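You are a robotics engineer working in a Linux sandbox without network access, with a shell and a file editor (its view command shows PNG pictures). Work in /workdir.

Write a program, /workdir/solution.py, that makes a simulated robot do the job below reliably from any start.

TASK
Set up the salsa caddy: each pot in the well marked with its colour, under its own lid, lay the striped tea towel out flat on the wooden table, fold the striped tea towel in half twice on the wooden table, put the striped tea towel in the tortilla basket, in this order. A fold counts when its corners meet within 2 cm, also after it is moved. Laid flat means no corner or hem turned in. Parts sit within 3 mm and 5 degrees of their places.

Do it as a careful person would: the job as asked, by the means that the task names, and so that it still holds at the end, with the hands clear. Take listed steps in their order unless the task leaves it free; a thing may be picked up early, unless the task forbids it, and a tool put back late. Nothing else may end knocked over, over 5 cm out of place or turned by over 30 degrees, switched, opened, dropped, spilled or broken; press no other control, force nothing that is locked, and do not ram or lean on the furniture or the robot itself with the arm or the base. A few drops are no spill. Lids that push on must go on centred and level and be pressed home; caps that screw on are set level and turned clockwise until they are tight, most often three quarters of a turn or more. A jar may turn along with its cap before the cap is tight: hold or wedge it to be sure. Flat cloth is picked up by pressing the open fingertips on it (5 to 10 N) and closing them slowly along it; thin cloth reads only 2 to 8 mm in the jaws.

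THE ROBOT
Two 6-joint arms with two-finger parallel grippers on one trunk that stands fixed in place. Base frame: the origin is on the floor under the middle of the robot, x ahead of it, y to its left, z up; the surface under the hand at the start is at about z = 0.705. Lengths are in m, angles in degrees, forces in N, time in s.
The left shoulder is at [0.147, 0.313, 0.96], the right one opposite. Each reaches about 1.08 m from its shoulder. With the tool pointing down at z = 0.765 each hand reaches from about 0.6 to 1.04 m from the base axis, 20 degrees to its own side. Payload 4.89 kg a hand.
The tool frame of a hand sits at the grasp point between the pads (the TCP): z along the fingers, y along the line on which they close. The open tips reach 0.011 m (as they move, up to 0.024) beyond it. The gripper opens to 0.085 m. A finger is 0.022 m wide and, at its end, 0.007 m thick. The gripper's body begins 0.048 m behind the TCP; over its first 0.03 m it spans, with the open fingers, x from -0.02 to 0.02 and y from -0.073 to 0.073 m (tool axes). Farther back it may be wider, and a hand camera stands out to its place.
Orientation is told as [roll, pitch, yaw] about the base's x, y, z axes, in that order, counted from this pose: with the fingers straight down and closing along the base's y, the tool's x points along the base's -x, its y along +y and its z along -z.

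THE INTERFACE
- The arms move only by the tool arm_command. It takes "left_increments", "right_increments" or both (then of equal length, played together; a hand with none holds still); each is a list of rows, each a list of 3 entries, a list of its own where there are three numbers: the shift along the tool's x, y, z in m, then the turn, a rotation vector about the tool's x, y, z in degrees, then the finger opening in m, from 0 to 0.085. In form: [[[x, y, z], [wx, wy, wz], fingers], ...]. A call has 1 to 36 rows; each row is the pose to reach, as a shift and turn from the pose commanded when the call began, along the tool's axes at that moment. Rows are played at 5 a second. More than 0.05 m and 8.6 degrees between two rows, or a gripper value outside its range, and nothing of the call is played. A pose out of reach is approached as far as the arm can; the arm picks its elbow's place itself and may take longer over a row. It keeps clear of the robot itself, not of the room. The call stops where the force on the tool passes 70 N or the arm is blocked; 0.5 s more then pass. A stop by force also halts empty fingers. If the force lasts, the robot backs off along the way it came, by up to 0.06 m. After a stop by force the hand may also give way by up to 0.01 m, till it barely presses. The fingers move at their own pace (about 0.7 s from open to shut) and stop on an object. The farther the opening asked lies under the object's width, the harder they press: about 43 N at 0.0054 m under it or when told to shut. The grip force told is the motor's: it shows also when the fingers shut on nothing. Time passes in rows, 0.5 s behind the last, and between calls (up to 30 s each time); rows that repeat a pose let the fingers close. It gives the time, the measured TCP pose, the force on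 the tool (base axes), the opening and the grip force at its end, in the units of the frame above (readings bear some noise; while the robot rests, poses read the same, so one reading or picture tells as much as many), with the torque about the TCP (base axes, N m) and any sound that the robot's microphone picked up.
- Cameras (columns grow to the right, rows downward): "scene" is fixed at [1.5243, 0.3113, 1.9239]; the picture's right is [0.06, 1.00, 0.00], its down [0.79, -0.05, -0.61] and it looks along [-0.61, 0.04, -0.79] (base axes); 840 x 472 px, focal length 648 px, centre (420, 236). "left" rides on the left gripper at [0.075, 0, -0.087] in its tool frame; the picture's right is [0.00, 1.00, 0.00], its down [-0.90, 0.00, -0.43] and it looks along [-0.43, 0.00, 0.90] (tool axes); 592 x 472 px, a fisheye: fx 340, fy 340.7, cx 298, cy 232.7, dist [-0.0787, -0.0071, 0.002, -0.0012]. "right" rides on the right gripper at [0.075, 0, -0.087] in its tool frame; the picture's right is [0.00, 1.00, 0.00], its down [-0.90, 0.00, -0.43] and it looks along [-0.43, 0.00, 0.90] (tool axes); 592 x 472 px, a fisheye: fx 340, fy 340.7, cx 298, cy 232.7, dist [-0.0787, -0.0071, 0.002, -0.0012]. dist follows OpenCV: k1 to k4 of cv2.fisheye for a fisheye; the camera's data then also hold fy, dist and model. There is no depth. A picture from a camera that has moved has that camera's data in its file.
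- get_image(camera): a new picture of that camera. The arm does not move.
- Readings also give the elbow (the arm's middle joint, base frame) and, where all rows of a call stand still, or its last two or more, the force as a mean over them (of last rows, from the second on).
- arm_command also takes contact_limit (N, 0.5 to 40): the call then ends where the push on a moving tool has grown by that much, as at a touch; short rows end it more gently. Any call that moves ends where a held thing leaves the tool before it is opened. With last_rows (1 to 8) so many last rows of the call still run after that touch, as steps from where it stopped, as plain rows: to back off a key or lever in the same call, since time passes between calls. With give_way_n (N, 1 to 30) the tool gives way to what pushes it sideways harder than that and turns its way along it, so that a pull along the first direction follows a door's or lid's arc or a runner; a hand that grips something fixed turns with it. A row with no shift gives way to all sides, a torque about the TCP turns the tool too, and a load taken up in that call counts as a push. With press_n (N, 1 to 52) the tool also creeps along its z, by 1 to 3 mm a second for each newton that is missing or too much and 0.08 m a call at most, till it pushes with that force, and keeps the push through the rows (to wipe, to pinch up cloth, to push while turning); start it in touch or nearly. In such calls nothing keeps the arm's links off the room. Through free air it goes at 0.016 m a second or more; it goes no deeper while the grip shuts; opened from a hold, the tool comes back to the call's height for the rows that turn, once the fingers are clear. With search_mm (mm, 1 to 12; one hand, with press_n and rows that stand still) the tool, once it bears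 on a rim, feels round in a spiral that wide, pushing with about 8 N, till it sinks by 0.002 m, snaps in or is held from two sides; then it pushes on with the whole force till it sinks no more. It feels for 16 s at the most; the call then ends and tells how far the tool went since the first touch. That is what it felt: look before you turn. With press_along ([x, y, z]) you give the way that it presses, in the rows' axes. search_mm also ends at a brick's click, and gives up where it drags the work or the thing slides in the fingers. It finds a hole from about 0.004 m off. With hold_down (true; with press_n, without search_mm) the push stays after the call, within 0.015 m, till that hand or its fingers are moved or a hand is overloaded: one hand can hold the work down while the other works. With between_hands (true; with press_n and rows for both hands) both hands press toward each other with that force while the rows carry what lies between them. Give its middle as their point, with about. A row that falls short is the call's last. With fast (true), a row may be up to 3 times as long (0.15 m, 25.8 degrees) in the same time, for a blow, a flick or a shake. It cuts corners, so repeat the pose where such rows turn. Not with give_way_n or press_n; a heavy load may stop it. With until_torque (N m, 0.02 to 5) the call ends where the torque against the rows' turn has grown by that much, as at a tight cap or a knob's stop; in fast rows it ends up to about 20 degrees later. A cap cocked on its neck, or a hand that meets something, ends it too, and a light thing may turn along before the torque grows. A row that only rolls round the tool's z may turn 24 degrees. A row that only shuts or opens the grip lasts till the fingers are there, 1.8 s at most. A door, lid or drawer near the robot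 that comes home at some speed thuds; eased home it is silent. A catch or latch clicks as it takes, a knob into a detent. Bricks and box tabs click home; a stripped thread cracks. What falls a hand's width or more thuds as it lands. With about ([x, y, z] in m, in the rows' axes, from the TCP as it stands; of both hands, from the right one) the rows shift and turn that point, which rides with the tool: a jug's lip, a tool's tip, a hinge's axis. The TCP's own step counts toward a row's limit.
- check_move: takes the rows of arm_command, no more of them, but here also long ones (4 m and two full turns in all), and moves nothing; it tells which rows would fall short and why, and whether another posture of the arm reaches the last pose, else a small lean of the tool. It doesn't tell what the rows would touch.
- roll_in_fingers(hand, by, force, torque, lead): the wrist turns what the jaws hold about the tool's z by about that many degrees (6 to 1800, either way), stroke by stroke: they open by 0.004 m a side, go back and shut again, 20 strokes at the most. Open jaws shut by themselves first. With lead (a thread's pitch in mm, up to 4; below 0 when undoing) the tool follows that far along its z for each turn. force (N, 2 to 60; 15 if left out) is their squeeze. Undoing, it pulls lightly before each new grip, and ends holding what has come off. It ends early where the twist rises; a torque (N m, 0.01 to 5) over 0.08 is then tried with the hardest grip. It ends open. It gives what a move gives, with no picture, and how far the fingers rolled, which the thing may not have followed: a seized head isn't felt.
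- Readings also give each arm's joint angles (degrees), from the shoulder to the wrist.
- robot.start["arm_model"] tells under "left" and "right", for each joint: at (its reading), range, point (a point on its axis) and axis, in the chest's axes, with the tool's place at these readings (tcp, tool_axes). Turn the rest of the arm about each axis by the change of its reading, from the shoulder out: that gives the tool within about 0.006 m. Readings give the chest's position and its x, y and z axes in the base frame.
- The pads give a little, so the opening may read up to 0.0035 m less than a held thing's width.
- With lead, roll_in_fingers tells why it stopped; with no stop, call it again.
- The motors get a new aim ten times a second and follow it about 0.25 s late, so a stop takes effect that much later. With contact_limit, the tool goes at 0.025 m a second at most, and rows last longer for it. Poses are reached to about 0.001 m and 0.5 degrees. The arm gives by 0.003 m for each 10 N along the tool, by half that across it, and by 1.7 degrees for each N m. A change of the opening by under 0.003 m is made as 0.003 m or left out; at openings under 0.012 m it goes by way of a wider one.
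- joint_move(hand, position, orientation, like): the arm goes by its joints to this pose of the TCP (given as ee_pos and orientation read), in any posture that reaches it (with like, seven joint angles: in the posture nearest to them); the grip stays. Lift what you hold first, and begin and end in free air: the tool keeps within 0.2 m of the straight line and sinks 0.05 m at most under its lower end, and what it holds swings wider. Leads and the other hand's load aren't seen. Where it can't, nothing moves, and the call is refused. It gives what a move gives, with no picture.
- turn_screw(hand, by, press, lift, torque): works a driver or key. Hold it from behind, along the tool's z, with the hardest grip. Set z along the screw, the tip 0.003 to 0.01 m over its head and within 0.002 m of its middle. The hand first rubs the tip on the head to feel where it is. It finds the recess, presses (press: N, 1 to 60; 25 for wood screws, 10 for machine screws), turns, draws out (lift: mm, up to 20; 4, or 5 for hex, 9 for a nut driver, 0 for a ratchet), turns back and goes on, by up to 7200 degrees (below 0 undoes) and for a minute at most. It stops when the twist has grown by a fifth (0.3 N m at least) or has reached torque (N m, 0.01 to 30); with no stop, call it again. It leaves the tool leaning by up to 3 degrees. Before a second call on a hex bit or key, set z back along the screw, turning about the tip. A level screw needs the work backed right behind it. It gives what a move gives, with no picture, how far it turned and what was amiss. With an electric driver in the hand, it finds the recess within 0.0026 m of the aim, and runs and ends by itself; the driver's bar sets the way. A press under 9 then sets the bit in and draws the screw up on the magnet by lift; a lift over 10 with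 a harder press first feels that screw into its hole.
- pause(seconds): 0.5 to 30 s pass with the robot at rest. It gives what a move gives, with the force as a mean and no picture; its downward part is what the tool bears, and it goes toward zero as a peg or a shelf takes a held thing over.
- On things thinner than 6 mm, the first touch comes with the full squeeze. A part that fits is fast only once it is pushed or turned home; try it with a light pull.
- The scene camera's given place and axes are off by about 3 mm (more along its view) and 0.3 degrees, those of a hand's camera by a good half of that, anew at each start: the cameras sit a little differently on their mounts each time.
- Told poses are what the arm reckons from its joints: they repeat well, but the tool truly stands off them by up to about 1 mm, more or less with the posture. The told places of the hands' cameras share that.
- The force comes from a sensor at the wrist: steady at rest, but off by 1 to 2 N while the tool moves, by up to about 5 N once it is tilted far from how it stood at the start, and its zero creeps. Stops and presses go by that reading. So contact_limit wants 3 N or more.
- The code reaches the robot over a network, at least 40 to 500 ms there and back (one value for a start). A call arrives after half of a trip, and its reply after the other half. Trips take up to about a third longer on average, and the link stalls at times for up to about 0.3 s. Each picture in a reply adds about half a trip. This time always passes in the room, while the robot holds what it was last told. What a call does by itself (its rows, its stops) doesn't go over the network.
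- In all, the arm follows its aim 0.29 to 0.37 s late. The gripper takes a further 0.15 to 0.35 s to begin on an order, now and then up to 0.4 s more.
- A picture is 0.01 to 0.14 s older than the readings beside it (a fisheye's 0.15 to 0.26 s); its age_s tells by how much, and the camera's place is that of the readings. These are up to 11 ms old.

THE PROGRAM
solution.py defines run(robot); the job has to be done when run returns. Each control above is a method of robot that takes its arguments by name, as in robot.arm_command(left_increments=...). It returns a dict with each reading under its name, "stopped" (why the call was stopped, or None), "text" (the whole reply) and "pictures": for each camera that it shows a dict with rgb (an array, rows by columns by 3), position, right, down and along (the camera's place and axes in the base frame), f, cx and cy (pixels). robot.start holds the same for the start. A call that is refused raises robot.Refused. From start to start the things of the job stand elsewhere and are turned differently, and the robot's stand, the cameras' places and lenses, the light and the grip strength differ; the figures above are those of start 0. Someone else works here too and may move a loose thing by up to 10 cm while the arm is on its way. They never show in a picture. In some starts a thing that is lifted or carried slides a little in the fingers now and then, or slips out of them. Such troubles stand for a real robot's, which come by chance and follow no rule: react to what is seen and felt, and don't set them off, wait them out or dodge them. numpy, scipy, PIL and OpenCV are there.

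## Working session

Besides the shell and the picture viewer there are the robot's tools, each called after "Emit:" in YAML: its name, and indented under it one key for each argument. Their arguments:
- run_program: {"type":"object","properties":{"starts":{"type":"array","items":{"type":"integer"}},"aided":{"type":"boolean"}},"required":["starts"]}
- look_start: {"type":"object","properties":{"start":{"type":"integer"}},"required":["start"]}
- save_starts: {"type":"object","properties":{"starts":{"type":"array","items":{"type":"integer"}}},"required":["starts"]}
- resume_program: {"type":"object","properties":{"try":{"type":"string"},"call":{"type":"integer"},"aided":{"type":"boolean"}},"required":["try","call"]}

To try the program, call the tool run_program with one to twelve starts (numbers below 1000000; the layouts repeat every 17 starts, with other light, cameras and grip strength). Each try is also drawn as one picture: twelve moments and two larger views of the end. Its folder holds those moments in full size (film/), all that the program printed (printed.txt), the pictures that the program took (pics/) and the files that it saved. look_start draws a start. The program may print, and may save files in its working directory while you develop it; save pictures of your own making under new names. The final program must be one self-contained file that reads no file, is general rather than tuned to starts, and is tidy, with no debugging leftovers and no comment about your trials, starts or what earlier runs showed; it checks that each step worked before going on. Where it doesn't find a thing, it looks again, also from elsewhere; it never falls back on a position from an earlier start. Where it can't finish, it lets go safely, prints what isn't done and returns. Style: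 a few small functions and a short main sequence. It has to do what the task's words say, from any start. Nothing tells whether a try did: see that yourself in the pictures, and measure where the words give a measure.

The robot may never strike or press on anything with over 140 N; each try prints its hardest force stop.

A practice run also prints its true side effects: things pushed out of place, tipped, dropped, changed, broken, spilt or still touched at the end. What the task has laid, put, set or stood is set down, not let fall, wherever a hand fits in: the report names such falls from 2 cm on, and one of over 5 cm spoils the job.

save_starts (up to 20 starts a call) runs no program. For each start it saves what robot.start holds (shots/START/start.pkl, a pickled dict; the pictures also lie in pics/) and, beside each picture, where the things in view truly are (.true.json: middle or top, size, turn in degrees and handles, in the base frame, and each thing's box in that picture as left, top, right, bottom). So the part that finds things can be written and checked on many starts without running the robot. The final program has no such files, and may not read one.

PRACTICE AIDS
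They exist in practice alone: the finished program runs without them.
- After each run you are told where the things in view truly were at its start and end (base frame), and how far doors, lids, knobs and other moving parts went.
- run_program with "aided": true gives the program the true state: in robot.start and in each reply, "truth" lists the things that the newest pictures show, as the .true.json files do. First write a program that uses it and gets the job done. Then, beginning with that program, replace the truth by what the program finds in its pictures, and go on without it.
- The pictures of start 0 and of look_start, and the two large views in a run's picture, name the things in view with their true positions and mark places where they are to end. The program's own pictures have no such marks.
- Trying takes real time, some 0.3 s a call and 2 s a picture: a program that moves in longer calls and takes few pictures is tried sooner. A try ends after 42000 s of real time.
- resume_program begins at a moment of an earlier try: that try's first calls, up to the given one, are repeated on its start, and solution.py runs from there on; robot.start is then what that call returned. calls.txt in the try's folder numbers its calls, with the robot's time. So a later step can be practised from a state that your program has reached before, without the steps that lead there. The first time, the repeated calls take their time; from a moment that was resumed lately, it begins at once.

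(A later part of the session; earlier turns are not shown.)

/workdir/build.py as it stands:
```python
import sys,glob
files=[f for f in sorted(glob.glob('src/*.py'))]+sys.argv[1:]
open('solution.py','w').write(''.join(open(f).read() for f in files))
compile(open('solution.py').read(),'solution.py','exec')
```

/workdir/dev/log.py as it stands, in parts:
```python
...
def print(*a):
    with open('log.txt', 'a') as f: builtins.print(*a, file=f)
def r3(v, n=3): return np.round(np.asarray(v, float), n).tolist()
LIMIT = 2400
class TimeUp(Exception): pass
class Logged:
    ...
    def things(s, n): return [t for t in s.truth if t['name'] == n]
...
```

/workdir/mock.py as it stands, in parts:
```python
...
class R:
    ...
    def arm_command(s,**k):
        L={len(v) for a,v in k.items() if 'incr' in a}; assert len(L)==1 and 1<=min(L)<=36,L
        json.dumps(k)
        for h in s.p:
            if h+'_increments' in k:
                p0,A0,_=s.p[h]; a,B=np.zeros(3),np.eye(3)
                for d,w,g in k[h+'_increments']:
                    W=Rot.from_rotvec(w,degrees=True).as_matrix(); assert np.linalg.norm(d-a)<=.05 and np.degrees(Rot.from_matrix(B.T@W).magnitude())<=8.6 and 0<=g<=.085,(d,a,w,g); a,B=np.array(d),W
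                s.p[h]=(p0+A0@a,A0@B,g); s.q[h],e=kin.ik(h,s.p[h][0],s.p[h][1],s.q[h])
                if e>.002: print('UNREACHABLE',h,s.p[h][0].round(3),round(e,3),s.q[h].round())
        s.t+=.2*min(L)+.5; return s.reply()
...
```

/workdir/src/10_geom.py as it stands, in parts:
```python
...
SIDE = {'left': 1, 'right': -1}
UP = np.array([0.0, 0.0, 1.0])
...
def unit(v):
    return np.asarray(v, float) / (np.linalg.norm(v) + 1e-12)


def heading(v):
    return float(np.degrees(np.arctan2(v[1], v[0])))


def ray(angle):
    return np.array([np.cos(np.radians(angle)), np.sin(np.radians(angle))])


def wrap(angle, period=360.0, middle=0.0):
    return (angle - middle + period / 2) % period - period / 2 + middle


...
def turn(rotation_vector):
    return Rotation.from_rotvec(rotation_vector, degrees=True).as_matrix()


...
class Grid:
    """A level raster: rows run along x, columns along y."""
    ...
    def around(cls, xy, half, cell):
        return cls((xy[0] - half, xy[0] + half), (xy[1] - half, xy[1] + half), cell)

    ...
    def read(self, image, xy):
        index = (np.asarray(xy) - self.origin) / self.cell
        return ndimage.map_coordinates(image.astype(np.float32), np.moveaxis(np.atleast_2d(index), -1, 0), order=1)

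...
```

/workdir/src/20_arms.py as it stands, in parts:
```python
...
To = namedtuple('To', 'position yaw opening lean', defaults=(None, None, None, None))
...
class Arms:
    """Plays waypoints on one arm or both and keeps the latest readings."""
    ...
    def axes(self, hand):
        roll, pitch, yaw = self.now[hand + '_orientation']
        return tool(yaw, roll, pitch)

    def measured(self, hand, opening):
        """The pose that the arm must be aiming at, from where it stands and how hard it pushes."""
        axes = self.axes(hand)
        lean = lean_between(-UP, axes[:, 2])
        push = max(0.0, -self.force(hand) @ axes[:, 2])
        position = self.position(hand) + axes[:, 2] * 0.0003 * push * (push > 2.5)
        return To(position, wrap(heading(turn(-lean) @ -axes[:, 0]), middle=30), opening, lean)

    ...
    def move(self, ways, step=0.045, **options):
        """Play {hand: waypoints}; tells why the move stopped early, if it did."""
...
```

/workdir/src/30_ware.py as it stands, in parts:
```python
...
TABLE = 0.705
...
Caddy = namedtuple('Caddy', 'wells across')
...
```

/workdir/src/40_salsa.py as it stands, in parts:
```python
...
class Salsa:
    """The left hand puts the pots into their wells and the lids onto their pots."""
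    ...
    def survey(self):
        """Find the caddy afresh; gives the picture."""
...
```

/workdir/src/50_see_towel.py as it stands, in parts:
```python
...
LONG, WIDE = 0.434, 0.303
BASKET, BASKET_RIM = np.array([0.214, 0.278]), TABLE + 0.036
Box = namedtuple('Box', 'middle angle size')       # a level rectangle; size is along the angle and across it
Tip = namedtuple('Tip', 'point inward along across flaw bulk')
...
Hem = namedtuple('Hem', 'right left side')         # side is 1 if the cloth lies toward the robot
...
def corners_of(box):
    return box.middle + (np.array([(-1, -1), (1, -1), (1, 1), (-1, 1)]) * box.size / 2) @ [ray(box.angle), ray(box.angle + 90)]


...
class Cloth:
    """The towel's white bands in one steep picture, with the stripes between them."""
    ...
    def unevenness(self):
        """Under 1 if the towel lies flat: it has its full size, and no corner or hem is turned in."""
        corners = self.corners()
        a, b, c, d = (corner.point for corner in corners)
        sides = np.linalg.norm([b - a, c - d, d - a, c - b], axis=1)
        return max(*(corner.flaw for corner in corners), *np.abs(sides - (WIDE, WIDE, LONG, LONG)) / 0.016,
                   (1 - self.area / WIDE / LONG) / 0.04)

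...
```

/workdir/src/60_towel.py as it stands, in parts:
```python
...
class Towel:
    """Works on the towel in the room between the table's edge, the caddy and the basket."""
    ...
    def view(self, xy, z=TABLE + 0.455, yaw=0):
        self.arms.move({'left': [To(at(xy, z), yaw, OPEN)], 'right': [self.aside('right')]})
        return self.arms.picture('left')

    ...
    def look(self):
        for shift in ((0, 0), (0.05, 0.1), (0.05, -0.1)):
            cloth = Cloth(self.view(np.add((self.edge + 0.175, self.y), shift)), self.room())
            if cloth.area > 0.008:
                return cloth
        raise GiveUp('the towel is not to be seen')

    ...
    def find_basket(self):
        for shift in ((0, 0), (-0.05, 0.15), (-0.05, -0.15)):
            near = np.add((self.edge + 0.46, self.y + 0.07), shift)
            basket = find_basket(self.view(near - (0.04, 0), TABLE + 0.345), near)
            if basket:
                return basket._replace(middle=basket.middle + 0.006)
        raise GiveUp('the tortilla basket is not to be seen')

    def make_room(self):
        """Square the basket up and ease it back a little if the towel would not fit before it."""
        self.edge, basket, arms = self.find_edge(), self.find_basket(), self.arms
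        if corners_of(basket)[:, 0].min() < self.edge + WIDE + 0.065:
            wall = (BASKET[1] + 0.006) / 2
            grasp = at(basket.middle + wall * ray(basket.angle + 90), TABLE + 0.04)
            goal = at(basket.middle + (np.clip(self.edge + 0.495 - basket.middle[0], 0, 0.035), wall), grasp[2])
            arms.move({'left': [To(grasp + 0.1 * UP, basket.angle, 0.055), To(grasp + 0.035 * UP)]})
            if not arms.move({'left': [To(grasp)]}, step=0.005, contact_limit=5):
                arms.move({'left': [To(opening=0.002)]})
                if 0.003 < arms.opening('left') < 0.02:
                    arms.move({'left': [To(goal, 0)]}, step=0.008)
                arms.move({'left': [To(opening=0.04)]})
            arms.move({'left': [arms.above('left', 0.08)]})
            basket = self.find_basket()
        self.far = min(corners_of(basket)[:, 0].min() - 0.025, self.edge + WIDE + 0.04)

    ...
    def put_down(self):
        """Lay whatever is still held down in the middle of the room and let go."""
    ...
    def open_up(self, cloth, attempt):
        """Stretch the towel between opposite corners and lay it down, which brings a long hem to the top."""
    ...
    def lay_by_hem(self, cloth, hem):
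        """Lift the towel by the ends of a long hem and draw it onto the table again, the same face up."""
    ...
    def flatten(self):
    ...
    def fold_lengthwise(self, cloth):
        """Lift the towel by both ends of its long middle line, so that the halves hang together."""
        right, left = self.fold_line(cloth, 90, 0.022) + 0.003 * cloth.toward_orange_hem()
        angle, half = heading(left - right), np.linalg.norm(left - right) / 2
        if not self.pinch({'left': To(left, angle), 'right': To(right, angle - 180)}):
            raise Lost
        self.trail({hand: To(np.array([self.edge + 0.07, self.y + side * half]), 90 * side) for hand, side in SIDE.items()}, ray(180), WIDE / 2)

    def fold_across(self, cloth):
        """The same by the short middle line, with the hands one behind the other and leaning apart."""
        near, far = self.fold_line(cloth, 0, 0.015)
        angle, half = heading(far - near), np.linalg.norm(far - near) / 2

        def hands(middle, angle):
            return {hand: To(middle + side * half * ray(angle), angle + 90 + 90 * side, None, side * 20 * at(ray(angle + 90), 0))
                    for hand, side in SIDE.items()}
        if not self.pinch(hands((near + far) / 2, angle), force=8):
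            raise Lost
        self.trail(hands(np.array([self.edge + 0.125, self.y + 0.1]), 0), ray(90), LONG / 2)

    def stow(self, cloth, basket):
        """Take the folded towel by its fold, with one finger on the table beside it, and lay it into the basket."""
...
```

```bash
cd /workdir && python3 - <<'E'
s=open('src/60_towel.py').read()
s=s.replace("angle + 90 + 90 * side, None, side * 20","angle, None, side * 20").replace("self.y + 0.1]), 0)","self.y + 0.06]), 0)").replace("yaw=180","yaw=-170")
open('src/60_towel.py','w').write(s)
s=open('src/20_arms.py').read()
s=s.replace("wrap(heading(turn(-lean) @ -axes[:, 0]), middle=30)","heading(turn(-lean) @ -axes[:, 0])")
open('src/20_arms.py','w').write(s)
s=open('dev/log.py').read().replace("LIMIT = 2400","LIMIT = 3600")
open('dev/log.py','w').write(s)
E
cat > dev/e13.py <<'E'

def towel_truth(robot): return robot.things('striped tea towel')[0]
def gaps(robot):
    c = np.array(towel_truth(robot)['own_corners']); d = lambda i, j: round(1000 * np.linalg.norm(c[i] - c[j]))
    return [d(0, 3), d(1, 2), d(0, 1), d(2, 3), d(0, 2), d(1, 3)]
def report(robot, what, cloth):
    b = cloth.box(); print(what, gaps(robot), 'box', r3(b.size), 'fill', r3(cloth.area / b.size.prod(), 2)); builtins.print(what, robot.n, gaps(robot)[:2 if what == 'FOLD1' else 6], end='; ')
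def run(robot):
    robot = Logged(robot); arms = Arms(robot)
    arms.move({'right': [To([.45, -.25, 1.1], 0)], 'left': [To([.575, .58, 1.05], 0)]})
    try:
        salsa = Salsa(arms); salsa.survey(); t = Towel(arms, salsa.caddy); t.make_room(); print('ROOM', r3([t.edge, t.far, t.y]), robot.things('tortilla basket'))
        t.lies_flat = lambda cloth, n: cloth.unevenness() < (1.15 if robot.n < 130 else 2.5)
        for _ in range(3):
            try:
                c = t.flatten(); print('FLAT', gaps(robot)); builtins.print('flat', robot.n, towel_truth(robot)['lies_open'], end='; ')
                t.fold_lengthwise(c); c = t.look(); report(robot, 'FOLD1', c)
                t.fold_across(c); c = t.look(); report(robot, 'FOLD2', c)
                b = t.find_basket(); t.stow(c, b)
                report(robot, 'STOWED', Cloth(t.view(b.middle - (.04, 0), TABLE + .345), Grid.around(b.middle, .17, .002), TABLE + .01))
                return
            except Lost:
                print('LOST FOLD'); t.put_down()
    except (GiveUp, TimeUp, Lost) as e:
        builtins.print('GIVE UP', repr(e))
E
cat > dev/reach.py <<'E'

def run(robot):
    arms = Arms(robot)
    class Fake:
        def __init__(s, ex, yc, w, l): s.c = np.array([ex + .16, yc]); s.w, s.l = w, l; s.area = 1; s.points = s.c[None]
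        def box(s): return Box(s.c, 0, np.array([s.w, s.l]))
        def toward_orange_hem(s): return np.zeros(2)
        def halving_line(s, a, inset): return s.c + np.outer((-1, 1), ray(a)) * ((s.l if a > 45 else s.w) / 2 - inset)
        def pinch_spot(s, p, angles, m): return p + .02 * unit(s.c - p), angles[0]
        def tips(s): return [Tip(s.c + d, -unit(d), 0, 0, 1, .2) for d in ((.14, .2), (-.14, -.2), (.14, -.2))]
    global Cloth
    for ex, yc in ((.336, .12), (.336, .27), (.486, .12), (.486, .27)):
        print('layout', ex, yc)
        t = Towel(arms, Caddy({'red': np.array([ex + .14, yc + .33])}, ray(0))); t.far = ex + .34
        f = Fake(ex, yc, WIDE, LONG); Cloth = lambda *a: f
        t.look(); t.open_up(f, 0); t.look(); t.open_up(f, 2)
        for side in (1, -1):
            t.look(); t.lay_by_hem(f, Hem(f.c + (side * .15, -.217), f.c + (side * .15, .217), side))
        t.look(); t.fold_lengthwise(f); f.w /= 2; t.look(); t.fold_across(f); f.l /= 2; t.look()
        t.stow(f, Box(np.array([ex + .52, yc + .07]), 0, BASKET))
        for h in (['left'], ['right'], SIDE): t.holding = set(h); t.put_down()
def r3(v, n=3): return ''
E
python3 build.py dev/reach.py && python3 mock.py 8 | grep -v SPAN | head -40; python3 build.py dev/log.py dev/e13.py && python3 mock.py 8 | tail -3
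```

```text
layout 0.336 0.12
UNREACHABLE left [0.496 0.315 0.751] 0.378 [  39.   30.  125.  136.  126. -175.]
UNREACHABLE left [0.496 0.315 0.726] 0.378 [  39.   34.  125.  140.  126. -175.]
UNREACHABLE left [0.496 0.315 0.726] 0.378 [  39.   34.  125.  140.  126. -175.]
UNREACHABLE left [0.496 0.315 0.726] 0.378 [  39.   34.  125.  140.  126. -175.]
UNREACHABLE left [0.496 0.315 0.729] 0.378 [  39.   34.  125.  140.  126. -175.]
UNREACHABLE left [0.496 0.315 0.759] 0.378 [  39.   29.  125.  135.  126. -175.]
UNREACHABLE left [0.496 0.315 0.912] 0.378 [  39.   10.  119.  110.  126. -175.]
UNREACHABLE left [0.627 0.315 0.912] 0.409 [  28.   30.   92.   95.  129. -175.]
UNREACHABLE left [0.406 0.315 0.739] 0.345 [  51.   25.  144.  156.  123. -175.]
UNREACHABLE left [0.406 0.315 0.739] 0.345 [  51.   25.  144.  156.  123. -175.]
UNREACHABLE left [0.371 0.315 0.739] 0.327 [  57.   23.  152.  164.  122. -175.]
UNREACHABLE left [0.371 0.315 0.829] 0.327 [  57.   -0.  149.  137.  122. -175.]
UNREACHABLE left [0.511 0.12  1.16 ] 0.51 [  49.   34.   70.  -24.  170. -175.]
layout 0.336 0.27
UNREACHABLE left [0.496 0.465 0.751] 0.439 [  29.   33.  128.  130.  136. -175.]
UNREACHABLE left [0.496 0.465 0.726] 0.439 [  29.   37.  128.  134.  136. -175.]
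UNREACHABLE left [0.496 0.465 0.726] 0.439 [  29.   37.  128.  134.  136. -175.]
UNREACHABLE left [0.496 0.465 0.726] 0.439 [  29.   37.  128.  134.  136. -175.]
UNREACHABLE left [0.496 0.465 0.729] 0.439 [  29.   36.  128.  134.  136. -175.]
UNREACHABLE left [0.496 0.465 0.759] 0.439 [  29.   32.  128.  129.  136. -175.]
UNREACHABLE left [0.496 0.465 0.912] 0.439 [  29.   10.  124.  103.  136. -175.]
UNREACHABLE left [0.628 0.465 0.912] 0.459 [  17.   34.   91.   81.  143. -175.]
UNREACHABLE left [0.406 0.465 0.739] 0.403 [  57.   33.  164.  181.  131. -175.]
UNREACHABLE left [0.406 0.465 0.739] 0.403 [  57.   33.  164.  181.  131. -175.]
UNREACHABLE left [0.371 0.465 0.739] 0.383 [  60.   32.  164.  178.  129. -175.]
UNREACHABLE left [0.371 0.465 0.829] 0.365 [  90.  -95.  164.   59.  126. -175.]
UNREACHABLE left [0.511 0.27  1.16 ] 0.295 [ 170.  -86.   74.  -16.  121. -175.]
UNREACHABLE left [0.496 0.27  1.16 ] 0.284 [170. -87.  75. -12. 121.   0.]
UNREACHABLE left [0.557 0.27  0.751] 0.346 [170. -95.   2. -62. 116. 168.]
UNREACHABLE left [0.557 0.27  0.726] 0.348 [170. -95.   2. -63. 116. 169.]
UNREACHABLE left [0.557 0.27  0.726] 0.348 [170. -95.   2. -63. 116. 169.]
UNREACHABLE left [0.557 0.27  0.726] 0.348 [170. -95.   2. -63. 116. 169.]
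UNREACHABLE left [0.557 0.27  0.729] 0.347 [170. -95.   2. -63. 116. 169.]
UNREACHABLE left [0.557 0.27  0.759] 0.345 [170. -95.   2. -61. 117. 168.]
UNREACHABLE left [0.557 0.27  0.978] 0.315 [170. -95.  53. -23. 117. 171.]
UNREACHABLE left [0.522 0.043 0.978] 0.511 [170. -95.  69. -13. 127. 172.]
UNREACHABLE left [0.522 0.33  0.739] 0.311 [170. -95.   2. -61. 111. 169.]
UNREACHABLE left [0.522 0.33  0.739] 0.311 [170. -95.   2. -61. 111. 169.]
UNREACHABLE left [0.522 0.365 0.739] 0.284 [170. -95.   2. -61. 109. 169.]Traceback (most recent call last):
  File "/workdir/mock.py", line 30, in <module>
    r=R(); runpy.run_path('/workdir/solution.py')['run'](r); print('ok, t',round(r.t))
           ~~~~~~~~~~~~~~~~~~~~~~~~~~~~~~~~~~~~~~~~~~~~~^^^
  File "/workdir/solution.py", line 986, in run
    c = t.flatten(); print('FLAT', gaps(robot)); builtins.print('flat', robot.n, towel_truth(robot)['lies_open'], end='; ')
  File "/workdir/solution.py", line 873, in flatten
    cloth = self.look()
  File "/workdir/solution.py", line 714, in look
    cloth = Cloth(self.view(np.add((self.edge + 0.175, self.y), shift)), self.room())
  File "/workdir/solution.py", line 574, in __init__
    rgb, seen = sample(picture, grid.points(z))
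                ~~~~~~^^^^^^^^^^^^^^^^^^^^^^^^^
  File "/workdir/solution.py", line 89, in sample
    colours = cv2.remap(picture['rgb'], pixels[..., 0], pixels[..., 1], cv2.INTER_LINEAR)
cv2.error: OpenCV(4.12.0) /io/opencv/modules/imgproc/src/imgwarp.cpp:1703: error: (-215:Assertion failed) !_map1.empty() in function 'remap'
```

```bash
cd /workdir && python3 - <<'E'
s=open('src/60_towel.py').read()
s=s.replace("yaw=-170","yaw=160").replace("self.far = min(corners_of(basket)[:, 0].min() - 0.025, self.edge + WIDE + 0.04)","self.far = self.edge + WIDE + np.clip(corners_of(basket)[:, 0].min() - 0.025 - self.edge - WIDE, 0.015, 0.04)")
open('src/60_towel.py','w').write(s)
s=open('mock.py').read()
s=s.replace("for d,w,g in k[h+'_increments']:\n","for i,(d,w,g) in enumerate(k[h+'_increments']):\n                    if i%8==7: s.q[h]=kin.ik(h,p0+A0@a,A0@B,s.q[h])[0]\n")
open('mock.py','w').write(s)
E
python3 build.py dev/reach.py && python3 mock.py 8 | grep -v SPAN | head -20; python3 build.py dev/log.py dev/e13.py && python3 mock.py 8 | tail -3
```

```text
layout 0.336 0.12
UNREACHABLE left [0.496 0.12  1.16 ] 0.02 [ 18.   2.  85.  87.  89. 175.]
UNREACHABLE left [0.496 0.12  1.16 ] 0.02 [ 18.   2.  85.  87.  89. 175.]
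layout 0.336 0.27
layout 0.486 0.12
layout 0.486 0.27
ok, t 934
GIVE UP GiveUp('the towel does not lie flat')
ok, t 1032
```

```bash
cd /workdir && sed -i 's/yaw=160/yaw=150/' src/60_towel.py && python3 build.py dev/log.py dev/e13.py
```

```text
(no output)
```

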